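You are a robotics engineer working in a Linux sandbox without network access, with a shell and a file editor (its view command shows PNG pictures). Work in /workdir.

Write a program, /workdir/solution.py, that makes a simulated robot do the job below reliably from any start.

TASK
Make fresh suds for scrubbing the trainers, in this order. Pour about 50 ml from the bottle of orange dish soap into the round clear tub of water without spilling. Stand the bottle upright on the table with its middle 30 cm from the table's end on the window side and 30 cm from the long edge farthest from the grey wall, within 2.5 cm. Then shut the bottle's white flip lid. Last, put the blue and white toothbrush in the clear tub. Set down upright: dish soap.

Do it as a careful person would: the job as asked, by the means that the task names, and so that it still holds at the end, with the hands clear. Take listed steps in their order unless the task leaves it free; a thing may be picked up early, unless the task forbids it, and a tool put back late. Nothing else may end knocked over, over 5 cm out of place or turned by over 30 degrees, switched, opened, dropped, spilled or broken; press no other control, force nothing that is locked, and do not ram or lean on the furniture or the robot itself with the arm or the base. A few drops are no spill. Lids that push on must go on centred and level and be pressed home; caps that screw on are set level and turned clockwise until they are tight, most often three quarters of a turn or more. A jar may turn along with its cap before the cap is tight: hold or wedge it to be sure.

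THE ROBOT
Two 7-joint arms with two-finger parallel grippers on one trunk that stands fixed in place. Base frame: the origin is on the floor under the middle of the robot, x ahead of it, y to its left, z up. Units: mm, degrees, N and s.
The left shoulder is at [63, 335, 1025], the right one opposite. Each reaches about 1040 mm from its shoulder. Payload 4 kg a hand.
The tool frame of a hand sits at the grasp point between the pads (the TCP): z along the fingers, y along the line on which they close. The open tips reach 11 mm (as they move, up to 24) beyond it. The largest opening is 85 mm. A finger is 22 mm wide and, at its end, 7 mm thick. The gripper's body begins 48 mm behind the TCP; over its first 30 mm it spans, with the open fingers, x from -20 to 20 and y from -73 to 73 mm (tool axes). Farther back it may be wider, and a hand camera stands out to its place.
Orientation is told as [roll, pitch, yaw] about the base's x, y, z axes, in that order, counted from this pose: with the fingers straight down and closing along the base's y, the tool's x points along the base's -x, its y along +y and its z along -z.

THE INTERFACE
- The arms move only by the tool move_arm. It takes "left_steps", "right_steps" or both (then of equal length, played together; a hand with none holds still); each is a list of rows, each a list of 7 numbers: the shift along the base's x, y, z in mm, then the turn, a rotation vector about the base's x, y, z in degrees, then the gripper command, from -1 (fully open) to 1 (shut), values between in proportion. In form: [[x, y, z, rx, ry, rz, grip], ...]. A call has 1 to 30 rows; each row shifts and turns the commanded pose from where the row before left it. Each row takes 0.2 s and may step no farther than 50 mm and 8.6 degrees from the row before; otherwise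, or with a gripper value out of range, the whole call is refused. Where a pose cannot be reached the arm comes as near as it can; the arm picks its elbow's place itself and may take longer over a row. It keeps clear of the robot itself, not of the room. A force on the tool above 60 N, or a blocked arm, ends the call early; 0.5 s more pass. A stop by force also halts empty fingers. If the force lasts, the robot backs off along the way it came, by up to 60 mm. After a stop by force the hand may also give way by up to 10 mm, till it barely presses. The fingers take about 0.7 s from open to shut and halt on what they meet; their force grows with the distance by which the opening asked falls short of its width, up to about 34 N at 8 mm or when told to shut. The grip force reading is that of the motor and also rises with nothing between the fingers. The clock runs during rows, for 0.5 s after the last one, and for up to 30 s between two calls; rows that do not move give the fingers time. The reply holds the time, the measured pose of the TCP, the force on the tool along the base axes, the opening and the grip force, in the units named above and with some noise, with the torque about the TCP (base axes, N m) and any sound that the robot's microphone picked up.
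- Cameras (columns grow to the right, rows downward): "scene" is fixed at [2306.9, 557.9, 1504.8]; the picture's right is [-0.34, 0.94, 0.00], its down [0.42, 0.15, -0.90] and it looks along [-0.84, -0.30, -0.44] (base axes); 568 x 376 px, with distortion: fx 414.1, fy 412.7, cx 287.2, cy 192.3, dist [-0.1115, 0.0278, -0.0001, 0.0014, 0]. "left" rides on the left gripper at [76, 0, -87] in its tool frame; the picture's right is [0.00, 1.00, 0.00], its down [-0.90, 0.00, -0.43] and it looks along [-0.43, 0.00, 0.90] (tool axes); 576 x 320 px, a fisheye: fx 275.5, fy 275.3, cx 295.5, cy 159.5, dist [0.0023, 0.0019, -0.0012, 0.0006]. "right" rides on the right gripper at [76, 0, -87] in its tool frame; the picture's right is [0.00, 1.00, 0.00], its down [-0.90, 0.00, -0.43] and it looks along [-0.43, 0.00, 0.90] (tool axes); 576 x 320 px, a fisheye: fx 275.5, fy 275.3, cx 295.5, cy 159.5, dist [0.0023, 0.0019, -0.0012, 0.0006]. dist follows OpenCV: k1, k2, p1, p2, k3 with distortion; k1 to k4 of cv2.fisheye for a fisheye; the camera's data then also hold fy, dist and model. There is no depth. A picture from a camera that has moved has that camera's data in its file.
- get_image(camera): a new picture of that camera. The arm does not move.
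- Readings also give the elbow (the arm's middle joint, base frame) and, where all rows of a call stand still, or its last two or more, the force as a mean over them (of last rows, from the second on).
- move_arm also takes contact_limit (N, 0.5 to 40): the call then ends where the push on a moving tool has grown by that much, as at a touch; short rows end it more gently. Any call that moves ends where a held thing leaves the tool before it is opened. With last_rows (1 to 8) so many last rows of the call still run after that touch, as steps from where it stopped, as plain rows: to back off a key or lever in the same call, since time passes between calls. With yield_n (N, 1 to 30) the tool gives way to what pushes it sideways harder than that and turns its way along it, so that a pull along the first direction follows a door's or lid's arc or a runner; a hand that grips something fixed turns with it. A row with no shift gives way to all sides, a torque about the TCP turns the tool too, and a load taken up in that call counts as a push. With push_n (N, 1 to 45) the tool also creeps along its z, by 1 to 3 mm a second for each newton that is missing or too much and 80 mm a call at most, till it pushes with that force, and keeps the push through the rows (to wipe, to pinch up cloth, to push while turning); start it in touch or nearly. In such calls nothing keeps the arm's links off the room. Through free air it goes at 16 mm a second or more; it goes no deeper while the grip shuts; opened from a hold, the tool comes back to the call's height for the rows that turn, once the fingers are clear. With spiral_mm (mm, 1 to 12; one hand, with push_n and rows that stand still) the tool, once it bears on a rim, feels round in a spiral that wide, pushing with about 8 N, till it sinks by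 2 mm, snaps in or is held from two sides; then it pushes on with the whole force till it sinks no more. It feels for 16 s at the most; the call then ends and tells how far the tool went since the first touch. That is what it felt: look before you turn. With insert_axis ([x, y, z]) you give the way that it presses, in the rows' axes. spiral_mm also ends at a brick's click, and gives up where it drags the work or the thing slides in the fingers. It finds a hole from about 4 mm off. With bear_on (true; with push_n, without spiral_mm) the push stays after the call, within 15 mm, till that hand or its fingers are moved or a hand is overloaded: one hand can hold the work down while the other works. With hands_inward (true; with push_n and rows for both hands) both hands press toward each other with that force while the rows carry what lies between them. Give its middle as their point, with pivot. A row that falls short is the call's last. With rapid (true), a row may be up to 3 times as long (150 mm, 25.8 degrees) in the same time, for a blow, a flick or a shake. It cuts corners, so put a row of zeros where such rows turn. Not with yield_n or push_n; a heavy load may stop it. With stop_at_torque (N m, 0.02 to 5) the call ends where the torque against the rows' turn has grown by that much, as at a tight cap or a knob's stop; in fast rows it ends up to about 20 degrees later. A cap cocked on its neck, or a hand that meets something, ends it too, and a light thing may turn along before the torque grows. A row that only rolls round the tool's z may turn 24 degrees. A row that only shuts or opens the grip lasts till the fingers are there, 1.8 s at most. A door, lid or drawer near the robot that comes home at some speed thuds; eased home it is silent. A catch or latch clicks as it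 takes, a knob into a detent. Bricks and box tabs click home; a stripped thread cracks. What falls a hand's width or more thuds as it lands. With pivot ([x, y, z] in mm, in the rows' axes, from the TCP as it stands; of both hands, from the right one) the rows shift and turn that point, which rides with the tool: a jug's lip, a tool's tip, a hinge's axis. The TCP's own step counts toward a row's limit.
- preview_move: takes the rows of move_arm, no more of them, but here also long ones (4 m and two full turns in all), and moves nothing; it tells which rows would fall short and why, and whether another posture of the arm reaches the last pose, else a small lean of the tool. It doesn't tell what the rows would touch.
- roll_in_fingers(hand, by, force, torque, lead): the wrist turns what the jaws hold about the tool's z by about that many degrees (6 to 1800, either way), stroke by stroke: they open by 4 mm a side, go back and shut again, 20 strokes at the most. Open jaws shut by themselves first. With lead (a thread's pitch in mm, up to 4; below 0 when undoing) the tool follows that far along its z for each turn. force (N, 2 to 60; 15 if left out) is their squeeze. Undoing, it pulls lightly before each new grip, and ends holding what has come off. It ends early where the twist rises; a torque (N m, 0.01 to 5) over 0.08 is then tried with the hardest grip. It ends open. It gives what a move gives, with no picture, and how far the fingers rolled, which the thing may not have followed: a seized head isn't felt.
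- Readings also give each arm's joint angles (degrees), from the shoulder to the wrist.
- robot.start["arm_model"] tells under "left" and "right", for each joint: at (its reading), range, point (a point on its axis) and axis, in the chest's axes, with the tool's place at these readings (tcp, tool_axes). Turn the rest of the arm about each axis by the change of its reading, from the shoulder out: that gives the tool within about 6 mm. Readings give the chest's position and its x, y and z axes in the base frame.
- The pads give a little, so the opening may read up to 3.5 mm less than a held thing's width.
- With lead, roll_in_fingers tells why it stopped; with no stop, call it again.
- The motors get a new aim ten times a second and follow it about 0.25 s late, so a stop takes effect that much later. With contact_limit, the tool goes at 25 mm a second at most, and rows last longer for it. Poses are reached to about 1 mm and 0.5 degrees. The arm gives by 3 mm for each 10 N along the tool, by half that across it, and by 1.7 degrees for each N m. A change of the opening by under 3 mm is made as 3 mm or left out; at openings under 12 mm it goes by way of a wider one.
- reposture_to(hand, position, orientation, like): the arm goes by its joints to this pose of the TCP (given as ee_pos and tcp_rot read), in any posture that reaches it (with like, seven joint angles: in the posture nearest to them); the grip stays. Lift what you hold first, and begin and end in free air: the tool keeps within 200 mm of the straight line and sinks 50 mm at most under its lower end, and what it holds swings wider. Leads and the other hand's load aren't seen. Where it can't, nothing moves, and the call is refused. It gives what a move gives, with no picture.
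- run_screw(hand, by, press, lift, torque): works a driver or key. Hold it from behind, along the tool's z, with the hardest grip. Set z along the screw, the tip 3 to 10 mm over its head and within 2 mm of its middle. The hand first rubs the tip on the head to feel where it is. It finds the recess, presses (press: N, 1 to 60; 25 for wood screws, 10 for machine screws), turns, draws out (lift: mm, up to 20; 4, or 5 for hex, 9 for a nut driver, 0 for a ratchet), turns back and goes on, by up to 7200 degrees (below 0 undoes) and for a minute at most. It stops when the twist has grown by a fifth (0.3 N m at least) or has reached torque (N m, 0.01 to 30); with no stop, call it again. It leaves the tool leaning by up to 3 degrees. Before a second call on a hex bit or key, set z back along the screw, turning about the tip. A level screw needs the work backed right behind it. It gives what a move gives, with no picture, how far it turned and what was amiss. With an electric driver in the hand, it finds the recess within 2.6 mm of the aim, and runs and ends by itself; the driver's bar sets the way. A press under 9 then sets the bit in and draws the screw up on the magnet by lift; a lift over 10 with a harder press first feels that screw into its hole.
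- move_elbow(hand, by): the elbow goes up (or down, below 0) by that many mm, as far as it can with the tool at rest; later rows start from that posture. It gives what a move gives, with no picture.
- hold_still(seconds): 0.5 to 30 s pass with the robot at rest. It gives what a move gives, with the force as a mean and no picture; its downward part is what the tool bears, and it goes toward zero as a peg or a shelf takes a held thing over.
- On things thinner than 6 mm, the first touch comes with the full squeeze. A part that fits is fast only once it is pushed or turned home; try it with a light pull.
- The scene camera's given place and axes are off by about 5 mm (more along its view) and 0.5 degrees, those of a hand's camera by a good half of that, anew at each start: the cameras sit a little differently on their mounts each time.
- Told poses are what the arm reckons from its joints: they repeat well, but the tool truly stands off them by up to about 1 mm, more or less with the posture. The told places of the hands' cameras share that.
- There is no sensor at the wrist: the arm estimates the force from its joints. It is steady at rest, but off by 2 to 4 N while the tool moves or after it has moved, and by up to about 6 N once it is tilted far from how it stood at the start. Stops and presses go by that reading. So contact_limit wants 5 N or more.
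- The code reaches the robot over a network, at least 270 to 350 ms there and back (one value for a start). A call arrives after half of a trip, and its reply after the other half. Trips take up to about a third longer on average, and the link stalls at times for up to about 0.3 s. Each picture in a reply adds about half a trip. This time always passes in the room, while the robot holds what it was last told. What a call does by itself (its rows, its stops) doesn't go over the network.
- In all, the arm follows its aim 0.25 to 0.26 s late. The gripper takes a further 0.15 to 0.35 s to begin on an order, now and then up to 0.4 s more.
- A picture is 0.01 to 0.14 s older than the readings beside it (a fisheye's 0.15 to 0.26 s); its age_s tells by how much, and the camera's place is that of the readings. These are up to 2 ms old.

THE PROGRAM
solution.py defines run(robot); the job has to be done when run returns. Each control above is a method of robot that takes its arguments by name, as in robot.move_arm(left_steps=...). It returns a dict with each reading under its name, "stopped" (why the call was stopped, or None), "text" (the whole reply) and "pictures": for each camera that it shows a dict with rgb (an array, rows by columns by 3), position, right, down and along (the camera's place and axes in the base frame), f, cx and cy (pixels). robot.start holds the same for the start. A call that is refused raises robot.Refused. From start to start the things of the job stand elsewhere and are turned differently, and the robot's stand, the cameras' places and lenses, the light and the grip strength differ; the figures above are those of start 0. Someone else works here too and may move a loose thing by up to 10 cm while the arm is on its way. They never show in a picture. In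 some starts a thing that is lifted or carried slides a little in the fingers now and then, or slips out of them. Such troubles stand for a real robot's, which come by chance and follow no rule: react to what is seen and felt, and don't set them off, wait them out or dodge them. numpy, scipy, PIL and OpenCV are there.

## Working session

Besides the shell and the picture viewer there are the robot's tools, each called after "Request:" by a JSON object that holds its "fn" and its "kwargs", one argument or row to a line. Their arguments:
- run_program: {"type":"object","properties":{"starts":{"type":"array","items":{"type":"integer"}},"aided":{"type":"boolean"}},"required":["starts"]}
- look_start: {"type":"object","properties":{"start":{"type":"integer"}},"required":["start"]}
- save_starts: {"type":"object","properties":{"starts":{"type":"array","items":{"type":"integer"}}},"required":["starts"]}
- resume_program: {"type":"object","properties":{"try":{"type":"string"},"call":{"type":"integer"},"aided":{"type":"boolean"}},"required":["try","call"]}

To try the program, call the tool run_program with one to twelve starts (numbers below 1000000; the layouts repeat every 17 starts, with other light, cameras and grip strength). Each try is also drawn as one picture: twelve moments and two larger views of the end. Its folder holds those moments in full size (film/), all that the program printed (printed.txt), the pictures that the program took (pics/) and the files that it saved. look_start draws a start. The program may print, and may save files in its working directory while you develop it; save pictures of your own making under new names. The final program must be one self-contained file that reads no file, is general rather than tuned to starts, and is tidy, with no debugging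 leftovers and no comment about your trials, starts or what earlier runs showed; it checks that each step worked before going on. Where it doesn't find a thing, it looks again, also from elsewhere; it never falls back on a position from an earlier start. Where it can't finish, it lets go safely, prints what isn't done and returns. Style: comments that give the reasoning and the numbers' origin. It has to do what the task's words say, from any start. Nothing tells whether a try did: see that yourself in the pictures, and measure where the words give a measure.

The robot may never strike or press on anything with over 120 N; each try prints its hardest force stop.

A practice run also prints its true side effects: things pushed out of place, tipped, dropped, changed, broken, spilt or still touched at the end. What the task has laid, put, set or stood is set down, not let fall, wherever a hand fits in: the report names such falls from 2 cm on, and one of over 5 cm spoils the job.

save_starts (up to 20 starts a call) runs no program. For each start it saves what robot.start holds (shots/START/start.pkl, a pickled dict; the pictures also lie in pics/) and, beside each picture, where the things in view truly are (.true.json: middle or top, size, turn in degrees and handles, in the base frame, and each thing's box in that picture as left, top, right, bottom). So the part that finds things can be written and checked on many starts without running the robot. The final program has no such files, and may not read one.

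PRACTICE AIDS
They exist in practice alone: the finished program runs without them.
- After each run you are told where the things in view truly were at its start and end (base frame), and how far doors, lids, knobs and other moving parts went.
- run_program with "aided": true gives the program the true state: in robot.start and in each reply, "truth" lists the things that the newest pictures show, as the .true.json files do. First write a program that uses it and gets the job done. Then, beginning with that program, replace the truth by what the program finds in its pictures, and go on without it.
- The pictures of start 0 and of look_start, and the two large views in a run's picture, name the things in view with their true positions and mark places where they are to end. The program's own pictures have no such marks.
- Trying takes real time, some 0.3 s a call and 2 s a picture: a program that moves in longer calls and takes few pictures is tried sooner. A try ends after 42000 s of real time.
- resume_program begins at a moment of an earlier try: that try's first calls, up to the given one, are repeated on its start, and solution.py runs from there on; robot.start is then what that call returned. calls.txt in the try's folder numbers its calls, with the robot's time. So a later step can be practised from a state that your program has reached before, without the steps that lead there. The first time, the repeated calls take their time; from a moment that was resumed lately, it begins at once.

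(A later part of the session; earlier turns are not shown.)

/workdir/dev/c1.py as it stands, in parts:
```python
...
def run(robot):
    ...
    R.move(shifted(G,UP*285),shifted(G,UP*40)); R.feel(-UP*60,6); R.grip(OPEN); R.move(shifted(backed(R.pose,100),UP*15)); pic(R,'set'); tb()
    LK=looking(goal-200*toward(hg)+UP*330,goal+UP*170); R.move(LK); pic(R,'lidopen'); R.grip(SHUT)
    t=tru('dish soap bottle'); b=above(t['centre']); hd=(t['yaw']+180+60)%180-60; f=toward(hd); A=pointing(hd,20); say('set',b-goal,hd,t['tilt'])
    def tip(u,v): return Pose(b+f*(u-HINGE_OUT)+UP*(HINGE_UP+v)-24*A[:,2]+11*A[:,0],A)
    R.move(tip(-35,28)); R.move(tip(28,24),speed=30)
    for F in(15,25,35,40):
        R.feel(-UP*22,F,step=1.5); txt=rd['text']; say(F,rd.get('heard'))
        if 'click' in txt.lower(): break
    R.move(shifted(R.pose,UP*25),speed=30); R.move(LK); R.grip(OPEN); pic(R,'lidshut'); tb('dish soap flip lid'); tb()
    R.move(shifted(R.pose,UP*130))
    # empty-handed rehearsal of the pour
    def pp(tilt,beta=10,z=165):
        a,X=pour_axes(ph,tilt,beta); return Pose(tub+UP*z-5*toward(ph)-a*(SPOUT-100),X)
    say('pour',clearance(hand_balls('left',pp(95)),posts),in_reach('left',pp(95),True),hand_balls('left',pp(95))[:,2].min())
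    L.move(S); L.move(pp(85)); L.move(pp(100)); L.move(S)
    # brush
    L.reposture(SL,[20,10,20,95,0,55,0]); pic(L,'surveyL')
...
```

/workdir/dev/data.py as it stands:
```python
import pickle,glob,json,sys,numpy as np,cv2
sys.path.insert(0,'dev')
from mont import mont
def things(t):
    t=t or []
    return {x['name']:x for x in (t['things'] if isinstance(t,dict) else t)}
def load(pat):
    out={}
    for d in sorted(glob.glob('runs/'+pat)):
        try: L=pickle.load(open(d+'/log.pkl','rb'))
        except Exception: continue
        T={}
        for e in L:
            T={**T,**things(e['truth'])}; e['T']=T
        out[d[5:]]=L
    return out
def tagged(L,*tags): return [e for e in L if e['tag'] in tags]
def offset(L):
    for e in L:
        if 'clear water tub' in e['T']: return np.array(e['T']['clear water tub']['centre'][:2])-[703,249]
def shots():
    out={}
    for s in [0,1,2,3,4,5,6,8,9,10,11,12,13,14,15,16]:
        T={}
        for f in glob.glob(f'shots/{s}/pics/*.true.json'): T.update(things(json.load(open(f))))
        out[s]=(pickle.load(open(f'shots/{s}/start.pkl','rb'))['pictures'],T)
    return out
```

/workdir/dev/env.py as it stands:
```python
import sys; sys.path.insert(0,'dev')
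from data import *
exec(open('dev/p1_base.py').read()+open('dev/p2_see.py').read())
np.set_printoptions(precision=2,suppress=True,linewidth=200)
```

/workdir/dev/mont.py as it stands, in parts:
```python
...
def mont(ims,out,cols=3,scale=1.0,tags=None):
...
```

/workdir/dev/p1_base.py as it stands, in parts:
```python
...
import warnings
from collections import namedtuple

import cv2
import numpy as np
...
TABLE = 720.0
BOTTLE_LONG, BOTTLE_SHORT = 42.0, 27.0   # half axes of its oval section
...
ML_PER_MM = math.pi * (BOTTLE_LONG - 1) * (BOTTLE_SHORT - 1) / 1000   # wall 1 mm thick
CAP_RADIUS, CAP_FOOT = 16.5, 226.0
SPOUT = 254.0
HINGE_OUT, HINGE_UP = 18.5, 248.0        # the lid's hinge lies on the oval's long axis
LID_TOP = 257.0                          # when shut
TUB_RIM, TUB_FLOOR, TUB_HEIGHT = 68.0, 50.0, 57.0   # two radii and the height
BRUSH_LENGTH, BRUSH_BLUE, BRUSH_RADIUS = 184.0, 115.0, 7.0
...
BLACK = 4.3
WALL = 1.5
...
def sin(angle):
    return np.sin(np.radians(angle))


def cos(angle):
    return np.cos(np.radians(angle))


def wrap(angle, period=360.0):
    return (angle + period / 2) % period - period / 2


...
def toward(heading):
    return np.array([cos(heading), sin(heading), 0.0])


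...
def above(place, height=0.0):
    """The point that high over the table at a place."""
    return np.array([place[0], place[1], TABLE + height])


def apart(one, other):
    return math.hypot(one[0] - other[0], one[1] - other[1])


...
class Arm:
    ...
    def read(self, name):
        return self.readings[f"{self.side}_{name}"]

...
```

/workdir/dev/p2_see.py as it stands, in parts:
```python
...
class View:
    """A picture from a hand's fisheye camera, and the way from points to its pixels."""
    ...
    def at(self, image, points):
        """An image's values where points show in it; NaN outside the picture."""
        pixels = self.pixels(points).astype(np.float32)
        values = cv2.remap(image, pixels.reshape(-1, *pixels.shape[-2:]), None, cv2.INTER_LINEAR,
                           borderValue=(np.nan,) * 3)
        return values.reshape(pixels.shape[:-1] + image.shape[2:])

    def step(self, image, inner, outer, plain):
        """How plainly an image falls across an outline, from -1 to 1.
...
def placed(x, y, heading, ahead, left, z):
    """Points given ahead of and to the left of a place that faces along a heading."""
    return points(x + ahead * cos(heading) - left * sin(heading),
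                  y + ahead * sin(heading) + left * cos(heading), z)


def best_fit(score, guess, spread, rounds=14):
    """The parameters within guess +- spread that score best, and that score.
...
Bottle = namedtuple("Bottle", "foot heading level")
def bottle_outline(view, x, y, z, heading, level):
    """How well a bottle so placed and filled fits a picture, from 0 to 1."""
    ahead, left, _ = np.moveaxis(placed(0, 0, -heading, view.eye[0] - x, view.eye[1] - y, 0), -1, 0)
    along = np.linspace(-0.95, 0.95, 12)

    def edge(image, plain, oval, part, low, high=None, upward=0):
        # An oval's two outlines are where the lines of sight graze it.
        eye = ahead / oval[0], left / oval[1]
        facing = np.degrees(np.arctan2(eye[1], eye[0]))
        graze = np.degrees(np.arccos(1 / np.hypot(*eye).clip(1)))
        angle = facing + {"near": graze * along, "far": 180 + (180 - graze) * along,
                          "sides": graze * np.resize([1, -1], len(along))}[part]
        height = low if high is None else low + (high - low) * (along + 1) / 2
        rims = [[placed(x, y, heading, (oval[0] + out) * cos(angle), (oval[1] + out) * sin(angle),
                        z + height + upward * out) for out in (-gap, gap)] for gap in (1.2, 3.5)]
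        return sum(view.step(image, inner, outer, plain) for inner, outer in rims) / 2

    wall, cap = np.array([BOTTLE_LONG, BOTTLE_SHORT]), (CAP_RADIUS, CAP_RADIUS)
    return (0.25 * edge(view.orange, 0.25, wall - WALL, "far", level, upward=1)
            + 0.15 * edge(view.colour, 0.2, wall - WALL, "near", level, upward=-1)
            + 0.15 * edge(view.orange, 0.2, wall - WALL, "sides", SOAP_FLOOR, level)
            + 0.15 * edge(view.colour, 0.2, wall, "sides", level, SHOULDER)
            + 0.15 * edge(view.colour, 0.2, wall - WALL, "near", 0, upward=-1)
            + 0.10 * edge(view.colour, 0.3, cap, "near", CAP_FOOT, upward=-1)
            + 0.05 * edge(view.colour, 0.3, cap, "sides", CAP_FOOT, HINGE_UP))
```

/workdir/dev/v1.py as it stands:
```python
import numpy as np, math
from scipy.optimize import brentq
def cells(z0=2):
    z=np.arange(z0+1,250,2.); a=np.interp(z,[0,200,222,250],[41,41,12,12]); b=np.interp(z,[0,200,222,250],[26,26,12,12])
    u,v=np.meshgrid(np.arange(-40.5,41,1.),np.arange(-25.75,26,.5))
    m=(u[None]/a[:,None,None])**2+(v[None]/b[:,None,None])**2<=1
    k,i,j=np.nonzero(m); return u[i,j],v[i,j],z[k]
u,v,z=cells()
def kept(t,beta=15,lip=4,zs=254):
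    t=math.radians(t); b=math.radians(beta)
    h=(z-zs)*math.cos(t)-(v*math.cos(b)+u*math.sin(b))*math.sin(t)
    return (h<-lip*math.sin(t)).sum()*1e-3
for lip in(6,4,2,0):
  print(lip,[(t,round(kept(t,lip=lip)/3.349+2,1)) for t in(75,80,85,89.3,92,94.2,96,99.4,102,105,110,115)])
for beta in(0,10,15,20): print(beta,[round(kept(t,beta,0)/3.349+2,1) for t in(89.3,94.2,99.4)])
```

View /workdir/dev/m.jpg

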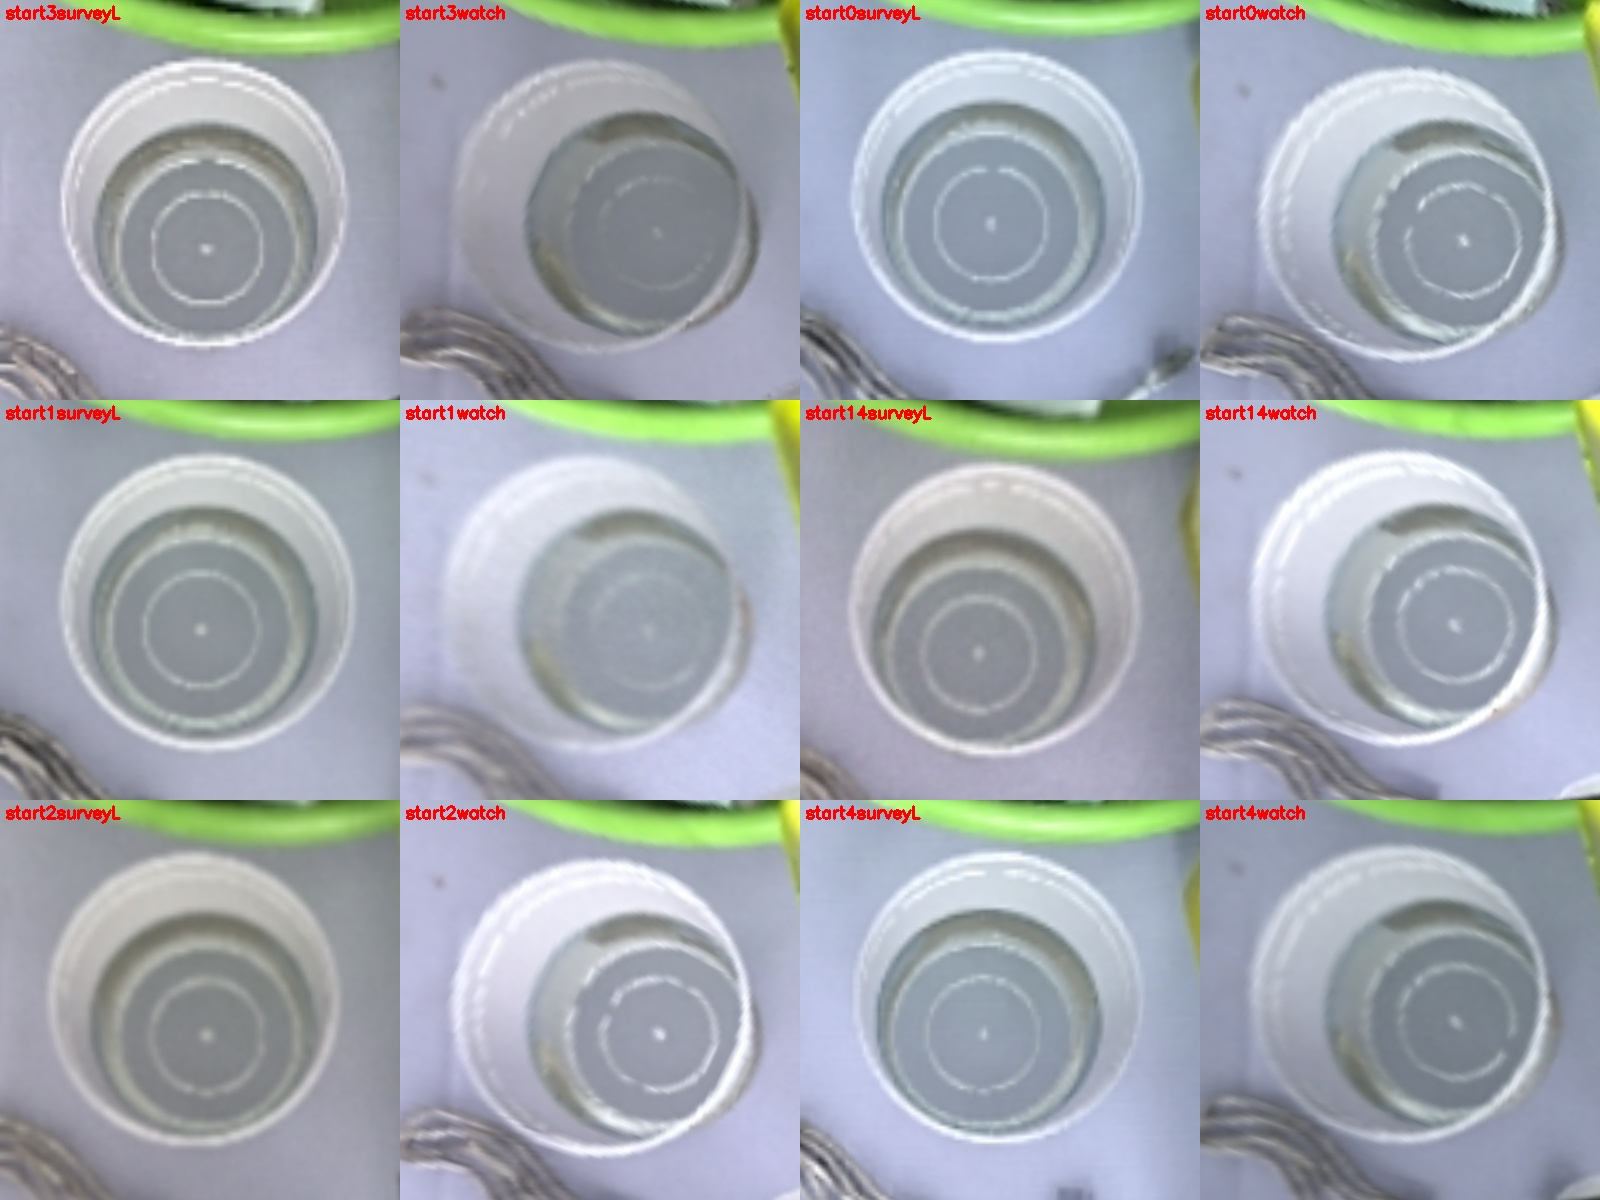

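```bash
cd /workdir; python3 - <<'E'
s=open('dev/p2_see.py').read()
s=s.replace('wall - WALL, "near", 0, upward=-1)','wall - WALL, "near", WALL, upward=-1)')
s+='''

def find_bottle(view, guess, spread):
    """The bottle standing within spread of a guess, or None."""
    circle = np.arange(0, 360, 20.0)

    def orange_spot(x, y):
        return view.step(view.orange, placed(x, y, circle, 15, 0, TABLE + 60),
                         placed(x, y, circle, 70, 0, TABLE + 60), 0.4)

    spot, _ = best_fit(orange_spot, guess[:2], [spread, spread], rounds=3)
    (x, y, heading, level), score = best_fit(
        lambda x, y, heading, level: bottle_outline(view, x, y, TABLE, heading, level),
        [*spot, 0, 100], [40, 40, 100, 70])
    return Bottle(above((x, y)), heading, level), score


def find_lid(view, bottle):
    """The heading from the hinge across the cap, and how far the lid stands open."""
    circle = np.arange(0, 360, 15.0)

    def outline(front, x, y, angle):
        total = 0
        for gap in (1.0, 2.5):
            rims = []
            for radius in (CAP_RADIUS - gap, CAP_RADIUS + gap):
                out, up = HINGE_OUT + radius * cos(circle), LID_TOP - HINGE_UP
                rims.append(placed(x, y, front, out * cos(angle) - up * sin(angle) - HINGE_OUT,
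                                   radius * sin(circle),
                                   TABLE + HINGE_UP + out * sin(angle) + up * cos(angle)))
            total += view.step(view.colour, *rims, 0.2) / 2
        face = view.at(view.colour, rims[0] * 0.6 + rims[0].mean(axis=1, keepdims=True) * 0.4)
        return total - 2 * np.nan_to_num(np.ptp(face, axis=-1), nan=1).mean(axis=-1)

    fits = [(*best_fit(partial(outline, front), [*bottle.foot[:2], 75], [4, 4, 75], rounds=6), front)
            for front in (bottle.heading, bottle.heading + 180)]
    return fits


def find_tub(view, guess, spread):
    """The middle of the clear tub's foot, or None."""
    circle = np.arange(0, 360, 10.0)

    def score(x, y):
        def ring(radius, height):
            return placed(x, y, circle, radius, 0, TABLE + height)

        rim, cloth = ring(TUB_RIM + 1, TUB_HEIGHT), ring(TUB_RIM + 9, TUB_HEIGHT)
        return (view.step(view.light, rim, cloth, 0.1) + view.step(view.warm, rim, cloth, 0.05)
                + view.step(view.light, ring(64, 25), ring(50, 25), 0.1)) / 3 \\
            - np.nan_to_num(abs(view.at(view.green, rim)), nan=1).mean(axis=-1)

    return best_fit(score, guess[:2], [spread, spread], rounds=8)


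def find_sprayer(views, guess, spread):
    """The sprayer as posts."""
    circle = np.arange(0, 360, 30.0)

    def score(x, y, heading):
        black = placed(x, y, heading, np.r_[0, 0, 0, np.linspace(-25, 40, 9)], 0,
                       TABLE + np.r_[175, 190, 205, [222] * 9])
        around = placed(x, y, heading, 8 + 60 * cos(circle), 24 * sin(circle), TABLE + 222)
        return np.min([view.step(view.light, around, black, 1.0) for view in views], axis=0)

    return best_fit(score, [*guess[:2], 0], [spread, spread, 180])


def find_brush(view, guess, spread):
    blue = np.clip(-view.warm - 2 * np.maximum(view.green - 0.2, 0), -0.1, 1.0)
    handle = np.linspace(-50, 50, 12)
    side = np.resize([1, -1], 12)

    def score(x, y, heading):
        def line(ahead, left):
            return placed(x, y, heading, ahead, left, TABLE + BRUSH_RADIUS)

        return (view.step(blue, line(handle, 4 * side), line(handle, 12 * side), 0.5)
                + view.step(blue, line(handle, 0), line(handle, 25 * side), 0.5)
                + 0.5 * view.step(blue, line(52 * side, 0), line(62 * side, 0), 0.5)
                + 0.5 * view.step(view.light, line(77 + handle / 3, 0), line(77 + handle / 3, 9 * side), 0.2)
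                + 0.5 * view.step(blue, line(30 + handle / 3, 0), line(-17 + handle / 3, 0), 0.3)) / 3.5

    def spot(x, y):
        return np.nan_to_num(view.at(blue, placed(x, y, np.arange(0, 360, 30.0), np.resize([4, 10], 12), 0, TABLE + BRUSH_RADIUS))).mean(axis=-1)

    near, _ = best_fit(spot, guess[:2], [spread, spread], rounds=4)
    return best_fit(score, [*near, 0], [60, 60, 200])
'''
open('dev/p2_see.py','w').write(s)
s=open('dev/p1_base.py').read()
s=s.replace('from collections import namedtuple\n','from collections import namedtuple\nfrom functools import partial\n')
open('dev/p1_base.py','w').write(s)
E
cat > dev/t2.py <<'E'
exec(open('dev/env.py').read())
D=load('01[01]*')
def each(*tags):
  for tag in tags:
    print(tag)
    for k,L in D.items():
        e=tagged(L,tag)
        if e: yield k[4:],View(e[0]['pic']),e[0]['T'],offset(L),L
W=sys.argv[1]
if 'b' in W:
  for k,v,T,off,L in each('surveyR','corner','bottlelook'):
    b,s=find_bottle(v,np.array([700,-100])+off,260); t=T['dish soap bottle']; print('  ',k,b.foot[:2]-t['centre'][:2],round(wrap(b.heading-t['yaw'],180)),round(b.level,1),round(s,2))
  for k,v,T,off,L in each('watch','surveyL2'):
    b,s=find_bottle(v,np.array([700,300])+off,150); print('  none',k,round(s,2))
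if 'l' in W:
  for k,v,T,off,L in each('bottlelook','lidopen','lidshut'):
    t=T['dish soap bottle']; b,s=find_bottle(v,t['centre'],100); print('  ',k,round(wrap(t['yaw']+180)),[(round(p[2]),round(s,2),round(wrap(f))) for p,s,f in find_lid(v,b)])
if 't' in W:
  for k,v,T,off,L in each('surveyL','surveyL2','watch','surveyR2'):
    t=T['clear water tub']; p,s=find_tub(v,(750,250),250); print('  ',k,p-t['centre'][:2],round(s,2),[round(find_tub(v,np.array(t['centre'][:2])+d,120)[1],2) for d in([150,0],[-150,0],[0,150],[0,-150])])
if 's' in W:
  for k,v,T,off,L in each('surveyL'):
    t=T['clear water sprayer']
    for o in('surveyR','surveyL2','corner'):
      p,s=find_sprayer([v,View(tagged(L,o)[0]['pic'])],np.array([680,100])+off,230); print('  ',k,o,p-[577+off[0],100+off[1],100],round(s,2))
if 'r' in W:
  for k,v,T,off,L in each('surveyL','surveyL2','brush330','brushpre'):
    t=T['blue toothbrush']; p,s=find_brush(v,np.array([660,280])+off,250); c=np.array(t['centre'])-33*toward(t['yaw']); d=p[:2]-c[:2]
    print('  ',k,np.round([d@toward(t['yaw'])[:2],d@toward(t['yaw']+90)[:2],wrap(p[2]-t['yaw'])],1),round(s,2))
E
python3 dev/t2.py bltsr
```

```text
surveyR
   start3 [-0.74  5.32] 3 119.6 0.77
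   start0 [-3.59  6.17] 3 92.8 0.73
   start1 [2.24 2.73] 2 94.4 0.65
   start14 [0.58 0.26] -2 113.9 0.69
   start2 [1.07 6.09] -1 96.0 0.63
   start4 [ 4.09 -2.95] 0 121.5 0.68
   start9 [0.32 2.19] -1 104.1 0.72
corner
   start3 [-1.37  5.86] -2 117.6 0.81
   start0 [-3.87  8.04] 2 89.3 0.7
   start1 [3.21 4.49] 2 89.0 0.68
   start14 [-0.26  0.5 ] -8 113.5 0.74
   start2 [1.36 6.25] 7 95.7 0.67
   start4 [ 4.53 -0.74] 0 117.3 0.75
   start9 [0.61 0.76] -2 102.7 0.72
bottlelook
   start3 [-2.29  0.4 ] 3 120.2 0.74
   start0 [-4.71 -0.1 ] 3 90.1 0.74
   start1 [-1.13  4.38] 4 89.9 0.71
   start14 [0.64 1.26] 1 114.3 0.77
   start2 [-2.45  1.99] 1 96.7 0.72
   start4 [2.42 1.69] 3 119.9 0.71
   start9 [2.34 3.36] 2 104.4 0.76
watch
  none start3 0.48
  none start0 0.46
  none start1 0.46
  none start14 0.46
  none start2 0.47
  none start4 0.47
  none start9 0.4
surveyL2
  none start3 0.39
  none start0 0.38
  none start1 0.34
  none start14 0.47
  none start2 0.45
  none start4 0.4
  none start9 0.37
bottlelook
   start3 108 [(19, 0.69, -69), (84, 0.76, 111)]
   start0 108 [(0, 0.42, -68), (87, 0.92, 112)]
   start1 108 [(0, 0.63, -68), (81, 0.79, 112)]
   start14 108 [(1, 0.43, -71), (86, 0.81, 109)]
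   start2 108 [(0, 0.49, -71), (86, 0.81, 109)]
   start4 108 [(1, 0.59, -69), (79, 0.71, 111)]
   start9 108 [(15, 0.48, -70), (84, 0.86, 110)]
lidopen
   start3 46 [(80, 0.79, 40), (11, 0.66, -140)]
   start0 45 [(75, 0.73, 39), (51, 0.45, -141)]
   start1 38 [(66, 0.8, 31), (57, 0.56, -149)]
   start14 46 [(25, 0.51, 20), (33, 0.58, -160)]
   start2 45 [(71, 0.71, 39), (65, 0.46, -141)]
   start4 45 [(46, 0.43, 23), (48, 0.49, -157)]
   start9 45 [(58, 0.43, 26), (51, 0.49, -154)]
lidshut
   start3 46 [(102, 0.81, 35), (79, -0.31, -145)]
   start14 46 [(138, 0.64, 29), (7, 0.49, -151)]
   start2 44 [(103, 0.64, 40), (144, 0.54, -140)]
surveyL
   start3 [-2.82 -2.06] 0.85 [0.01, 0.26, 0.17, 0.16]
   start0 [1.23 1.63] 0.81 [0.02, 0.27, 0.29, 0.21]
   start1 [-1.72 -3.65] 0.73 [0.05, 0.23, 0.24, 0.13]
   start14 [-6.46  3.3 ] 0.81 [-0.0, 0.22, 0.22, 0.18]
   start2 [-0.86  3.12] 0.83 [0.0, 0.2, 0.14, 0.27]
   start4 [-0.27  1.51] 0.77 [0.02, 0.29, 0.2, 0.13]
   start9 [-1.58  0.52] 0.79 [0.03, 0.22, 0.2, 0.24]
surveyL2
   start3 [-3.56 -0.36] 0.83 [0.01, 0.26, 0.24, 0.16]
   start0 [0.7  2.17] 0.83 [0.03, 0.26, 0.18, 0.22]
   start1 [-2.68 -3.13] 0.71 [0.05, 0.25, 0.22, 0.18]
   start14 [-6.06  3.61] 0.65 [0.03, 0.19, 0.18, 0.15]
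   start2 [-0.42  3.54] 0.82 [0.0, 0.22, 0.19, 0.21]
   start4 [-1.41  2.47] 0.75 [0.05, 0.21, 0.16, 0.19]
   start9 [-1.5   0.05] 0.78 [0.01, 0.21, 0.25, 0.18]
watch
   start3 [-3.96 -1.42] 0.57 [-0.02, 0.24, 0.17, 0.15]
   start0 [-8.05 -3.43] 0.7 [0.06, 0.24, 0.16, 0.17]
   start1 [-3.01  3.48] 0.53 [0.02, 0.23, 0.16, 0.13]
   start14 [0.27 0.41] 0.68 [0.05, 0.17, 0.15, 0.18]
   start2 [-4.58 -0.99] 0.63 [0.04, 0.18, 0.13, 0.14]
   start4 [ 2.   -0.14] 0.61 [0.07, 0.23, 0.23, 0.16]
   start9 [ 0.79 -0.05] 0.63 [0.04, 0.2, 0.2, 0.19]
surveyR2
   start3 [0.03 4.11] 0.48 [0.0, 0.21, 0.22, 0.21]
   start0 [-3.91  8.65] 0.53 [0.01, 0.21, 0.17, 0.15]
   start1 [2.68 4.35] 0.57 [0.02, 0.22, 0.16, 0.09]
   start14 [-3.33  0.52] 0.73 [-0.01, 0.22, 0.17, 0.22]
   start2 [2.48 5.  ] 0.38 [0.08, 0.2, 0.2, 0.29]
   start4 [ 4.39 -1.64] 0.78 [0.05, 0.27, 0.16, 0.19]
   start9 [-0.29  0.74] 0.46 [0.02, 0.21, 0.18, 0.31]
surveyL
   start3 surveyR [   1.81   11.39 -190.7 ] 0.7
   start3 surveyL2 [ -78.36 -124.09   -6.74] 0.61
   start3 corner [   2.4    15.69 -186.57] 0.72
   start0 surveyR [1.81 0.62 3.65] 0.76
   start0 surveyL2 [ 4.55 30.52  6.06] 0.62
   start0 corner [  -1.57    4.4  -183.45] 0.76
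   start1 surveyR [  -2.67   10.96 -172.42] 0.77
   start1 surveyL2 [-8.28 47.69 -5.99] 0.73
   start1 corner [-1.32 23.59  4.08] 0.75
   start14 surveyR [-4.11  9.52  1.06] 0.69
   start14 surveyL2 [ -14.34   62.23 -165.  ] 0.67
   start14 corner [-3.97  9.4   1.12] 0.69
   start2 surveyR [ 1.98 19.52 -1.52] 0.74
   start2 surveyL2 [ 4.97  2.97 -0.63] 0.72
   start2 corner [ 4.49 18.98  7.98] 0.75
   start4 surveyR [-0.88 29.14 -0.09] 0.71
   start4 surveyL2 [-8.78 68.7   1.36] 0.65
   start4 corner [-0.98 29.34 -0.07] 0.71
   start9 surveyR [  -6.81   44.67 -180.89] 0.8
   start9 surveyL2 [ 1.32  7.   -4.76] 0.76
   start9 corner [ 2.1  22.67  7.29] 0.79
surveyL
   start3 [-0.2 -4.4  0.7] 0.8
   start0 [-4.2  3.1 -0.5] 0.76
   start1 [ 2.6 -3.  -0.1] 0.78
   start14 [-0.8  3.6  0.2] 0.76
   start2 [-0.9 -1.9  0.4] 0.73
   start4 [-0.4  2.8 -0.8] 0.78
   start9 [-2.   1.1  0.8] 0.72
surveyL2
   start3 [-2.2 -2.2  0.3] 0.82
   start0 [-3.   4.1 -0.7] 0.77
   start1 [-0.9 -2.7 -0.9] 0.81
   start14 [0.4 3.4 0.2] 0.76
   start2 [ 0.2 -2.6  0.7] 0.73
   start4 [-3.9  2.1 -0.5] 0.82
   start9 [-3.4  0.9  1.1] 0.73
brush330
   start3 [ 1.5 -2.   1.1] 0.83
   start14 [2.9 3.4 1.6] 0.8
   start2 [-0.6 -2.3  1.2] 0.78
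brushpre
   start3 [-2.2 -0.2  1.2] 0.76
   start14 [-7.9 -0.1  1.3] 0.75
   start2 [-3.6  1.5  0.8] 0.74
```

```bash
cd /workdir; cat > dev/t3.py <<'E'
exec(open('dev/env.py').read())
D=load('01[01]*')
ims=[];tags=[]
def side(e,c,h,z0,z1,half,step,tag):
    v=View(e['pic']); u=np.arange(-half,half,step); z=np.arange(z1,z0,-step)[:,None]
    im=np.nan_to_num(v.at(e['pic']['rgb'].astype(np.float32),placed(c[0],c[1],h,u,0,720+z))).astype(np.uint8)
    g=20 if half>60 else 10
    for q in range(-half,half,g):
        for r in range(z0,z1,g): cv2.circle(im,(int((q+half)/step),int((z1-r)/step)),1 if q else 2,(255,0,0),-1)
    for r in range(z0,z1,g): cv2.putText(im,str(r),(0,int((z1-r)/step)),0,.4,(255,0,0),1)
    ims.append(im); tags.append(tag)
for k,tag in(('011_start1','pre'),('011_start4','pre'),('011_start4','surveyL'),('011_start9','bottlelook')):
    L=D[k]; side(tagged(L,tag)[0],np.array([577,100])+offset(L),100,0,260,80,.4,k[4:]+tag)
for k,tag,dh in(('011_start14','lidshut',90),('011_start2','lidshut',90),('011_start14','bottlelook',0),('011_start4','surveyL',0)):
    e=tagged(D[k],tag)[0]; t=e['T']['dish soap bottle']; side(e,t['centre'],t['yaw']+180+dh,200,320,40,.2,k[4:]+tag)
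mont(ims,'dev/m.jpg',4,1,tags)
for k in('011_start14','011_start2'):
  for tag in('lidopen','lidshut'): print(tagged(D[k],tag)[0]['T']['dish soap flip lid'],tagged(D[k],tag)[0]['T']['dish soap bottle'])
E
python3 dev/t3.py
```

```text
{'name': 'dish soap flip lid', 'centre': [877.0, -266.0, 987.0], 'handles': [[876.0, -267.0, 1005.0]], 'moves': 'turns', 'axis': [0.72, -0.69, 0.0], 'pivot': [880.0, -264.0, 968.0], 'now': 88.1, 'shut_open': [0.0, 150.0]} {'name': 'dish soap bottle', 'centre': [893.0, -250.0, 843.0], 'size': [84.0, 54.0, 247.0], 'yaw': -134.0, 'tilt': 0, 'foot_top_z': [720.0, 967.0]}
{'name': 'dish soap flip lid', 'centre': [893.0, -250.0, 973.0], 'handles': [[905.0, -237.0, 975.0]], 'moves': 'turns', 'axis': [0.72, -0.69, 0.0], 'pivot': [880.0, -264.0, 968.0], 'now': -0.0, 'shut_open': [0.0, 150.0]} {'name': 'dish soap bottle', 'centre': [893.0, -250.0, 843.0], 'size': [84.0, 54.0, 247.0], 'yaw': -134.0, 'tilt': 0, 'foot_top_z': [720.0, 967.0]}
{'name': 'dish soap flip lid', 'centre': [826.0, -115.0, 987.0], 'handles': [[825.0, -116.0, 1005.0]], 'moves': 'turns', 'axis': [0.7, -0.71, 0.0], 'pivot': [829.0, -112.0, 968.0], 'now': 88.1, 'shut_open': [0.0, 150.0]} {'name': 'dish soap bottle', 'centre': [842.0, -99.0, 843.0], 'size': [84.0, 54.0, 247.0], 'yaw': -135.0, 'tilt': 0, 'foot_top_z': [720.0, 967.0]}
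{'name': 'dish soap flip lid', 'centre': [842.0, -99.0, 973.0], 'handles': [[855.0, -87.0, 975.0]], 'moves': 'turns', 'axis': [0.7, -0.71, 0.0], 'pivot': [829.0, -112.0, 968.0], 'now': -0.0, 'shut_open': [0.0, 150.0]} {'name': 'dish soap bottle', 'centre': [842.0, -99.0, 843.0], 'size': [84.0, 54.0, 247.0], 'yaw': -136.0, 'tilt': 0, 'foot_top_z': [720.0, 967.0]}
```

View /workdir/dev/m.jpg

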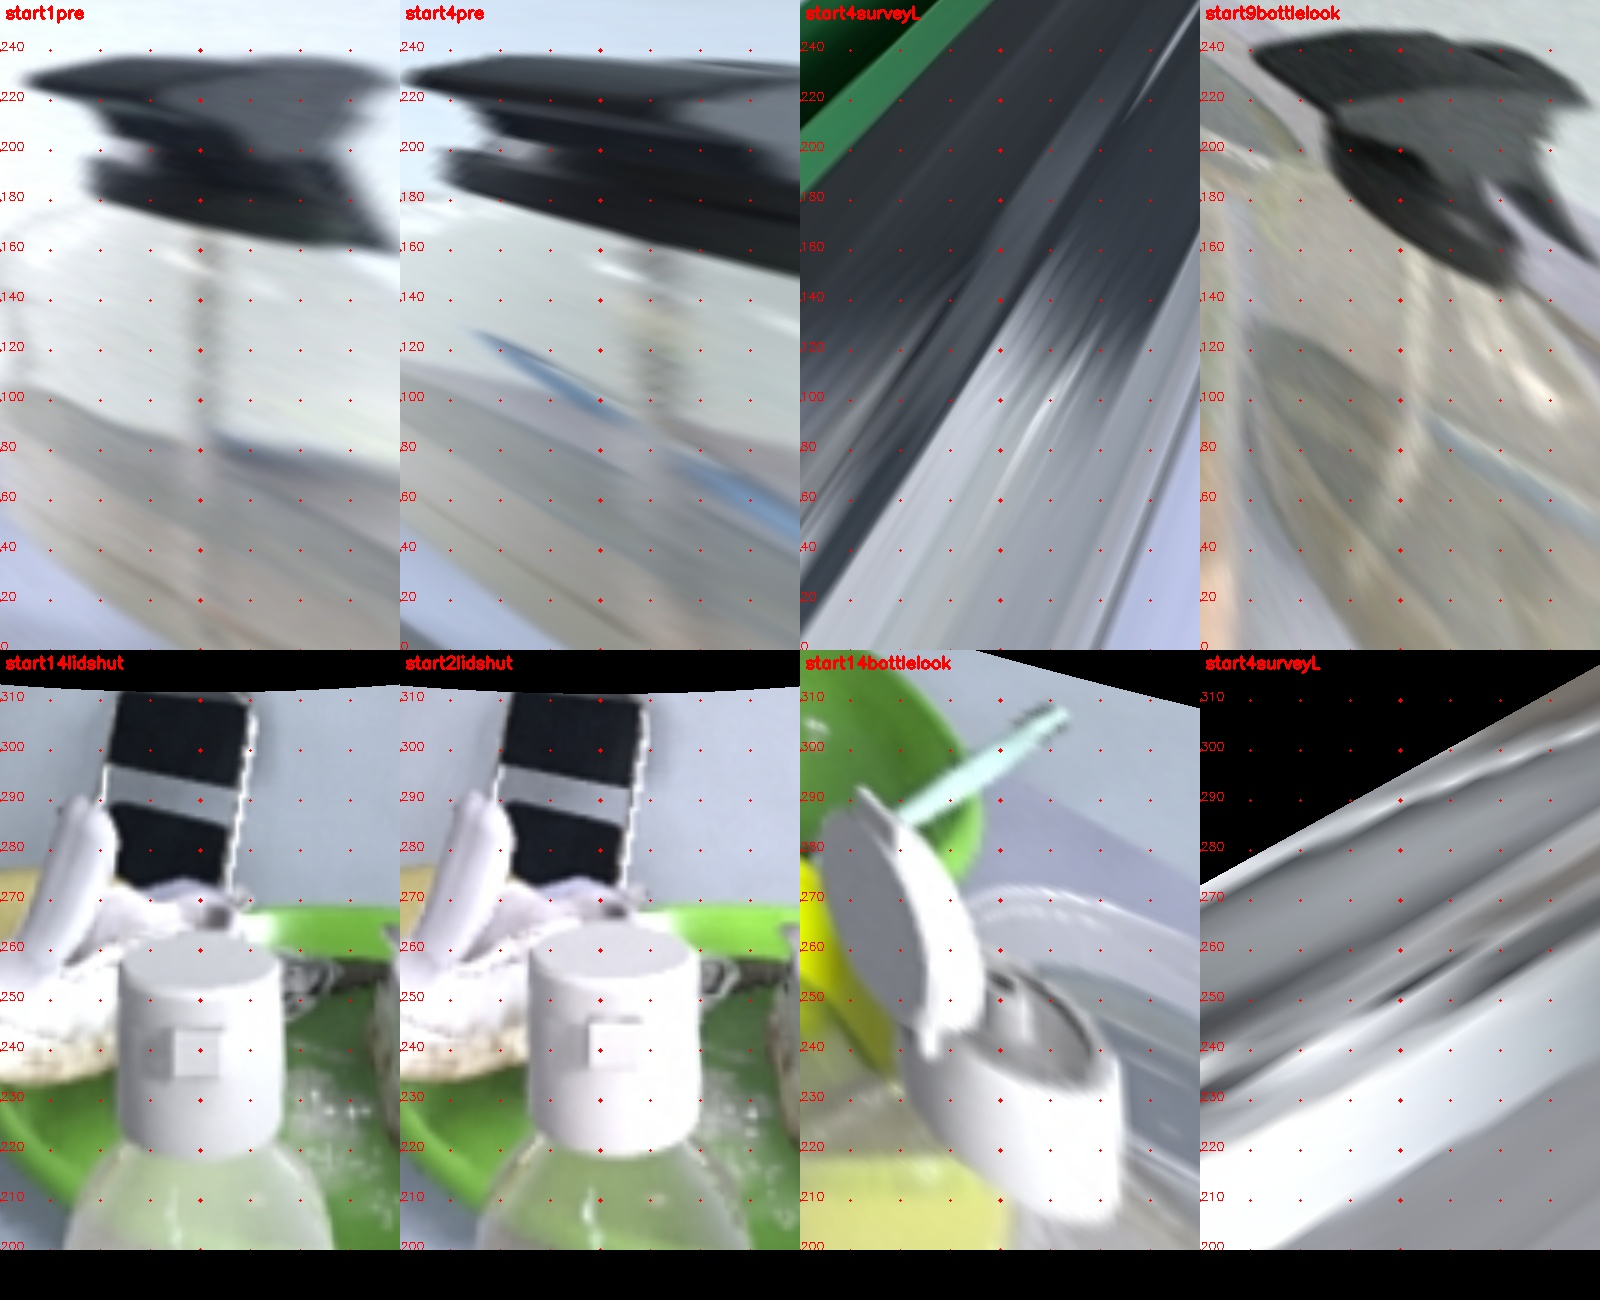

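```bash
cd /workdir; python3 - <<'E'
s=open('dev/p2_see.py').read()
a=s.index('def find_sprayer'); b=s.index('def find_brush')
s=s[:a]+'''def find_sprayer(views, guess, spread):
    """The sprayer as posts."""
    circle = np.arange(0, 360, 20.0)

    def score(x, y, heading):
        def black(ahead, left, height):
            spots = placed(x, y, heading, ahead, left, TABLE + height)
            light = np.max([view.at(view.light, spots) for view in views], axis=0)
            return np.nan_to_num((BLACK + 0.3 - light) / 0.5).clip(0, 1).mean(axis=-1)

        return (0.7 * black(np.linspace(-40, 40, 12), np.resize([-3, 3], 12), 222)
                + 0.3 * black(np.zeros(4), 0, np.linspace(180, 205, 4))
                - black(62 * cos(circle), 20 * sin(circle), 228))

    return best_fit(score, [*guess[:2], 0], [spread, spread, 100])


'''+s[b:]
open('dev/p2_see.py','w').write(s)
E
sed -i 's/^LID_TOP = 257.0 /LID_TOP = 258.0 /; s/CAP_FOOT = 16.5, 226.0/CAP_FOOT = 16.5, 226.5/' dev/p1_base.py
sed -i 's/p-\[577+off\[0\],100+off\[1\],100\]/p[:2]-[576+off[0],108+off[1]],round(wrap(p[2]-100,180))/' dev/t2.py; python3 dev/t2.py sl
```

```text
bottlelook
   start3 108 [(18, 0.7, -69), (84, 0.77, 111)]
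   start0 108 [(0, 0.42, -68), (87, 0.92, 112)]
   start1 108 [(0, 0.63, -67), (82, 0.79, 113)]
   start14 108 [(1, 0.44, -70), (87, 0.81, 110)]
   start2 108 [(0, 0.45, -71), (86, 0.81, 109)]
   start4 108 [(1, 0.56, -69), (79, 0.71, 111)]
   start9 108 [(31, 0.48, -70), (84, 0.86, 110)]
lidopen
   start3 46 [(79, 0.81, 40), (9, 0.66, -140)]
   start0 45 [(77, 0.72, 40), (50, 0.45, -140)]
   start1 38 [(64, 0.8, 31), (56, 0.56, -149)]
   start14 46 [(22, 0.5, 21), (32, 0.57, -159)]
   start2 45 [(70, 0.72, 40), (65, 0.46, -140)]
   start4 45 [(43, 0.44, 22), (48, 0.5, -158)]
   start9 45 [(51, 0.43, 26), (49, 0.5, -154)]
lidshut
   start3 46 [(96, 0.73, 33), (77, -0.28, -147)]
   start14 46 [(136, 0.63, 30), (4, 0.46, -150)]
   start2 44 [(103, 0.64, 39), (143, 0.53, -141)]
surveyL
   start3 surveyR [ 6.72 -1.21] -2 0.96
   start3 surveyL2 [ 4.54 -0.97] -5 0.85
   start3 corner [ 6.77 -1.38] -2 0.95
   start0 surveyR [ 0.66 -5.45] -4 0.95
   start0 surveyL2 [-124.99   99.02] -72 0.81
   start0 corner [2.33 1.34] -3 0.97
   start1 surveyR [-0.03 -3.35] -2 0.97
   start1 surveyL2 [  0.75 -12.32] -5 0.92
   start1 corner [  3.97 -12.93] -2 0.98
   start14 surveyR [ 0.74 -0.76] -4 0.95
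   start14 surveyL2 [-2.13  4.31] -2 0.78
   start14 corner [ 0.76 -1.09] -4 0.95
   start2 surveyR [ 7.69 -0.69] 0 0.84
   start2 surveyL2 [5.47 7.46] 3 0.93
   start2 corner [8.36 0.75] -1 0.89
   start4 surveyR [ 9.03 -4.46] -1 0.97
   start4 surveyL2 [ 8.03 -2.  ] 0 0.9
   start4 corner [ 7.72 -1.17] -2 0.91
   start9 surveyR [-0.66 -1.62] -6 0.97
   start9 surveyL2 [ 0.9  -0.42] -10 0.97
   start9 corner [-0.54 -0.94] -6 0.97
```

```bash
cd /workdir; cat >> dev/p2_see.py <<'E'


def read_level(view, place, heading):
    """The height of a held bottle's foot and its soap's level, from an end-on picture."""
    near = apart(view.eye, place) - (BOTTLE_LONG - WALL)
    heights = view.eye[2] + np.arange(-150, 75, 0.25)
    strip = placed(place[0], place[1], heading, WALL - BOTTLE_LONG, np.linspace(-7, 7, 15), heights[:, None])
    orange = np.median(np.nan_to_num(view.at(view.orange, strip)), axis=1)
    middle = np.searchsorted(heights, view.eye[2] - 15)
    full = np.median(orange[middle - 40:middle + 40])
    clear = np.flatnonzero(orange < 0.55 * full)
    top, bottom = heights[clear[clear > middle].min()], heights[clear[clear < middle].max()]
    return top, bottom, full, orange
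E
cat > dev/t4.py <<'E'
exec(open('dev/env.py').read())
D=load('01[01]*')
import matplotlib; matplotlib.use('Agg'); import matplotlib.pyplot as plt
plt.figure(figsize=(15,8))
for k,L in D.items():
    e=tagged(L,'bottlelook')[0]; b,s=find_bottle(View(e['pic']),e['T']['dish soap bottle']['centre'],50)
    o=[]
    for tag in('level','level2'):
        e=tagged(L,tag)[0]; t=e['T']['dish soap bottle']; v=View(e['pic']); top,bot,full,og=read_level(v,(480,0),95)
        o.append((float(top-bot),float(round(bot-(t['centre'][2]-123.5),1)),round(float(full),2),t['tilt'],t['centre'])); plt.plot(np.arange(-150,75,.25),og)
    print(k,round(b.level,1),o)
plt.savefig('dev/m.jpg')
E
python3 dev/t4.py
```

```text
Traceback (most recent call last):
  File "/workdir/dev/t4.py", line 3, in <module>
    import matplotlib; matplotlib.use('Agg'); import matplotlib.pyplot as plt
    ^^^^^^^^^^^^^^^^^
ModuleNotFoundError: No module named 'matplotlib'
```

```bash
cd /workdir; sed -i '/matplotlib/d; /^plt/d; s/; plt.plot.*/; P.append((og[::24]*100).astype(int))/; s/^for k,L/P=[]\nfor k,L/' dev/t4.py; echo 'for p in P[::2]: print(*p)' >> dev/t4.py; python3 dev/t4.py
```

```text
010_start3 120.5 [(116.25, 4.2, 0.54, 2, [480.0, -1.0, 1101.0]), (115.5, 4.5, 0.55, 2, [480.0, 2.0, 1092.0])]
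011_start0 90.4 [(87.5, 1.0, 0.48, 0, [479.0, -1.0, 1128.0]), (88.0, 0.0, 0.48, 1, [479.0, -2.0, 1129.0])]
011_start1 90.7 [(83.75, 6.8, 0.5, 0, [480.0, -3.0, 1128.0]), (83.75, 7.5, 0.5, 1, [481.0, -2.0, 1128.0])]
011_start14 114.5 [(109.0, 5.8, 0.46, 0, [479.0, 0.0, 1128.0]), (107.25, 6.8, 0.47, 4, [480.0, 4.0, 1122.0])]
011_start2 97.2 [(93.0, 6.3, 0.51, 1, [480.0, 0.0, 1128.0]), (92.75, 5.7, 0.51, 1, [479.0, 1.0, 1126.0])]
011_start4 120.8 [(115.25, 6.4, 0.48, 1, [480.0, -2.0, 1128.0]), (114.5, 7.2, 0.47, 1, [480.0, 0.0, 1123.0])]
011_start9 105.1 [(101.5, 7.3, 0.61, 2, [480.0, -2.0, 1120.0]), (101.25, 7.3, 0.61, 1, [480.0, -1.0, 1116.0])]
-9 -9 -8 -8 -8 -7 -7 -7 -7 -7 -7 8 53 52 53 53 56 58 58 57 56 54 53 53 54 55 54 54 54 53 54 10 10 9 9 9 0 0
-10 -10 -10 -10 -10 -10 -10 -10 -10 -10 -10 -10 -9 43 44 46 47 49 51 50 47 47 45 48 50 48 46 27 2 2 2 2 2 2 2 2 0 0
-10 -10 -9 -8 -7 -6 -6 -6 -5 -6 -5 -6 -5 -4 44 45 46 49 55 56 53 50 49 49 49 50 50 48 7 6 7 7 6 6 7 7 0 0
-10 -10 -10 -10 -10 -10 -10 -10 -10 -10 -10 -10 -10 -7 47 46 45 45 49 49 47 46 44 45 47 47 46 46 46 46 47 46 4 3 4 4 0 0
-10 -10 -10 -10 -10 -10 -9 -9 -9 -9 -9 -10 -10 0 42 49 51 51 53 54 54 53 51 51 50 50 49 50 49 9 8 7 6 5 5 5 0 0
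-10 -10 -10 -10 -10 -10 -10 -10 -10 -10 -10 -10 -10 -7 47 46 46 46 48 51 48 48 48 45 47 49 49 49 47 48 47 47 47 5 5 4 0 0
-10 -3 -3 -2 -2 -2 -2 -2 -2 -2 -2 -2 18 56 58 59 61 61 61 63 62 63 60 59 58 59 60 61 60 30 13 12 13 14 13 14 0 0
```

```bash
cd /workdir
python3 - <<'E'
exec(open('dev/env.py').read())
for s,(P,T) in shots().items():
    st=pickle.load(open(f'shots/{s}/start.pkl','rb'))
    off=np.array(T['clear water tub']['centre'][:2])-[703,249]; b=T.get('blue toothbrush'); d=T['dish soap bottle']
    print(s,off,b and (np.array(b['centre'][:2])-off,b['yaw'],b['foot_top_z']),np.array(d['centre'][:2])-off,st['left_ee_pos'],st['right_ee_pos'])
E
ls start0 start0/pics
```

```text
0 [0. 0.] (array([575., 210.]), -52.0, [720.0, 737.0]) [612. -36.] [350.4, 136.6, 1207.1] [423.1, -179.2, 1116.5]
1 [0. 0.] (array([504., 265.]), -92.0, [720.0, 737.0]) [ 796. -109.] [417.9, 192.0, 1152.3] [430.6, -160.9, 1116.3]
2 [ 50. 100.] (array([552., 268.]), 111.0, [719.0, 739.0]) [603. -10.] [382.5, 255.5, 1195.2] [365.6, -87.4, 1150.0]
3 [100.  50.] (array([556., 410.]), 41.0, [720.0, 737.0]) [533. -27.] [319.6, 196.8, 1221.8] [453.3, -72.9, 1116.1]
4 [ 50. -50.] (array([542., 254.]), -48.0, [720.0, 737.0]) [ 738. -109.] [438.1, 138.8, 1141.5] [349.5, -139.4, 1173.6]
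5 [50.  0.] (array([529., 292.]), 75.0, [719.0, 741.0]) [740. -96.] [419.2, 188.6, 1116.4] [355.9, -121.3, 1205.7]
6 [0. 0.] (array([538., 285.]), -92.0, [718.0, 744.0]) [641.   7.] [377.1, 262.7, 1141.7] [362.1, -104.3, 1155.9]
8 [  0. -50.] (array([581., 416.]), 34.0, [720.0, 737.0]) [641.   7.] [344.1, 151.3, 1181.9] [356.8, -118.4, 1194.3]
9 [  0. 100.] (array([546., 256.]), 127.0, [720.0, 737.0]) [599. -28.] [403.0, 364.6, 1182.5] [456.2, -52.3, 1161.2]
10 [50.  0.] (array([576., 210.]), -52.0, [720.0, 737.0]) [733. -76.] [353.7, 128.5, 1158.9] [423.7, -180.5, 1135.8]
11 [0. 0.] (array([576., 210.]), -52.0, [720.0, 737.0]) [599. -19.] [412.2, 203.1, 1116.4] [434.0, -151.6, 1116.3]
12 [   0. -100.] (array([567., 443.]), 13.0, [720.0, 737.0]) [610. -17.] [423.9, 177.7, 1141.6] [350.4, -136.7, 1166.3]
13 [0. 0.] (array([597., 418.]), 29.0, [720.0, 737.0]) [ 792. -135.] [333.4, 174.5, 1224.7] [419.5, -187.9, 1116.3]
14 [100. -50.] (array([567., 276.]), 88.0, [719.0, 740.0]) [605. -29.] [424.5, 176.4, 1148.5] [352.7, -129.3, 1183.7]
15 [ 50. -50.] (array([541., 254.]), -51.0, [720.0, 737.0]) [743. -80.] [356.0, 121.7, 1205.5] [349.0, -141.2, 1187.0]
16 [ 50. -50.] (array([558., 272.]), -94.0, [718.0, 742.0]) [611. -26.] [415.7, 196.0, 1116.1] [354.8, -125.9, 1178.6]
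start0:
pics

start0/pics:
000_left.json
000_left.png
000_right.json
000_right.png
000_scene.json
000_scene.png
```

View /workdir/start0/pics/000_scene.png

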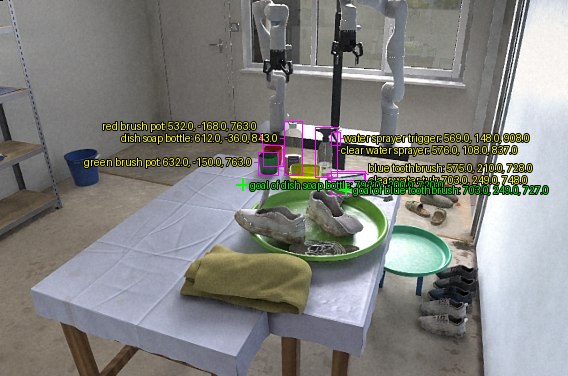

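```bash
cd /workdir; python3 - <<'E'
exec(open('dev/v1.py').read().split('for lip')[0])
print([(t,round(kept(t,0,0)/3.349+2+22,1)) for t in(84,86,88,90,92,94,96,98,100,103,106,110,115)])
print([(t,round(kept(t,15,0)/3.349+2+22,1)) for t in(89.3,94.2,99.4)])
E
python3 - <<'E'
import pickle
st=pickle.load(open('/workdir/shots/0/start.pkl','rb')); print(st.keys())
E
grep -h -i "click\|thud" runs/011_start2/dbg.txt | cut -c1-60,150-400 | head; sed -n 1,12p runs/011_start2/calls.txt | cut -c1-200
```

```text
[(84, np.float64(202.5)), (86, np.float64(181.7)), (88, np.float64(157.0)), (90, np.float64(130.6)), (92, np.float64(104.3)), (94, np.float64(79.6)), (96, np.float64(58.8)), (98, np.float64(46.1)), (100, np.float64(38.7)), (103, np.float64(32.2)), (106, np.float64(28.5)), (110, np.float64(25.8)), (115, np.float64(24.5))]
[(89.3, np.float64(139.5)), (94.2, np.float64(79.5)), (99.4, np.float64(42.0))]
dict_keys(['stopped', 'text', 'time', 'left_ee_pos', 'left_tcp_rot', 'left_force', 'left_moment', 'left_width', 'left_gripper_force', 'left_joint angles', 'left_elbow', 'right_ee_pos', 'right_tcp_rot', 'right_force', 'right_moment', 'right_width', 'right_gripper_force', 'right_joint angles', 'right_elbow', 'chest position', 'chest axes', 'pictures', 'arm_model'])
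#63 [217] t=133.9 feel 15 right p=[836.6, -105.5, 994.6] F=[w 12 (right hand): the force on the tool changed by as much as was asked; the commanded pose now lies on the row's line, as far along as the tool got ['heard: click']
25 click
#91 [285] t=192.4 move 1 left p=[644.9, 345.8, 1009.1] F=[-0, thud, thud']
1 2.9 s move_arm
2 6.1 s move_arm
3 6.5 s get_image
4 7.9 s move_arm
5 8.3 s get_image
6 10.5 s move_arm
7 10.9 s get_image
8 14.8 s move_arm
9 17.1 s move_arm
10 17.4 s get_image
11 19.6 s move_arm
12 20.0 s get_image
```

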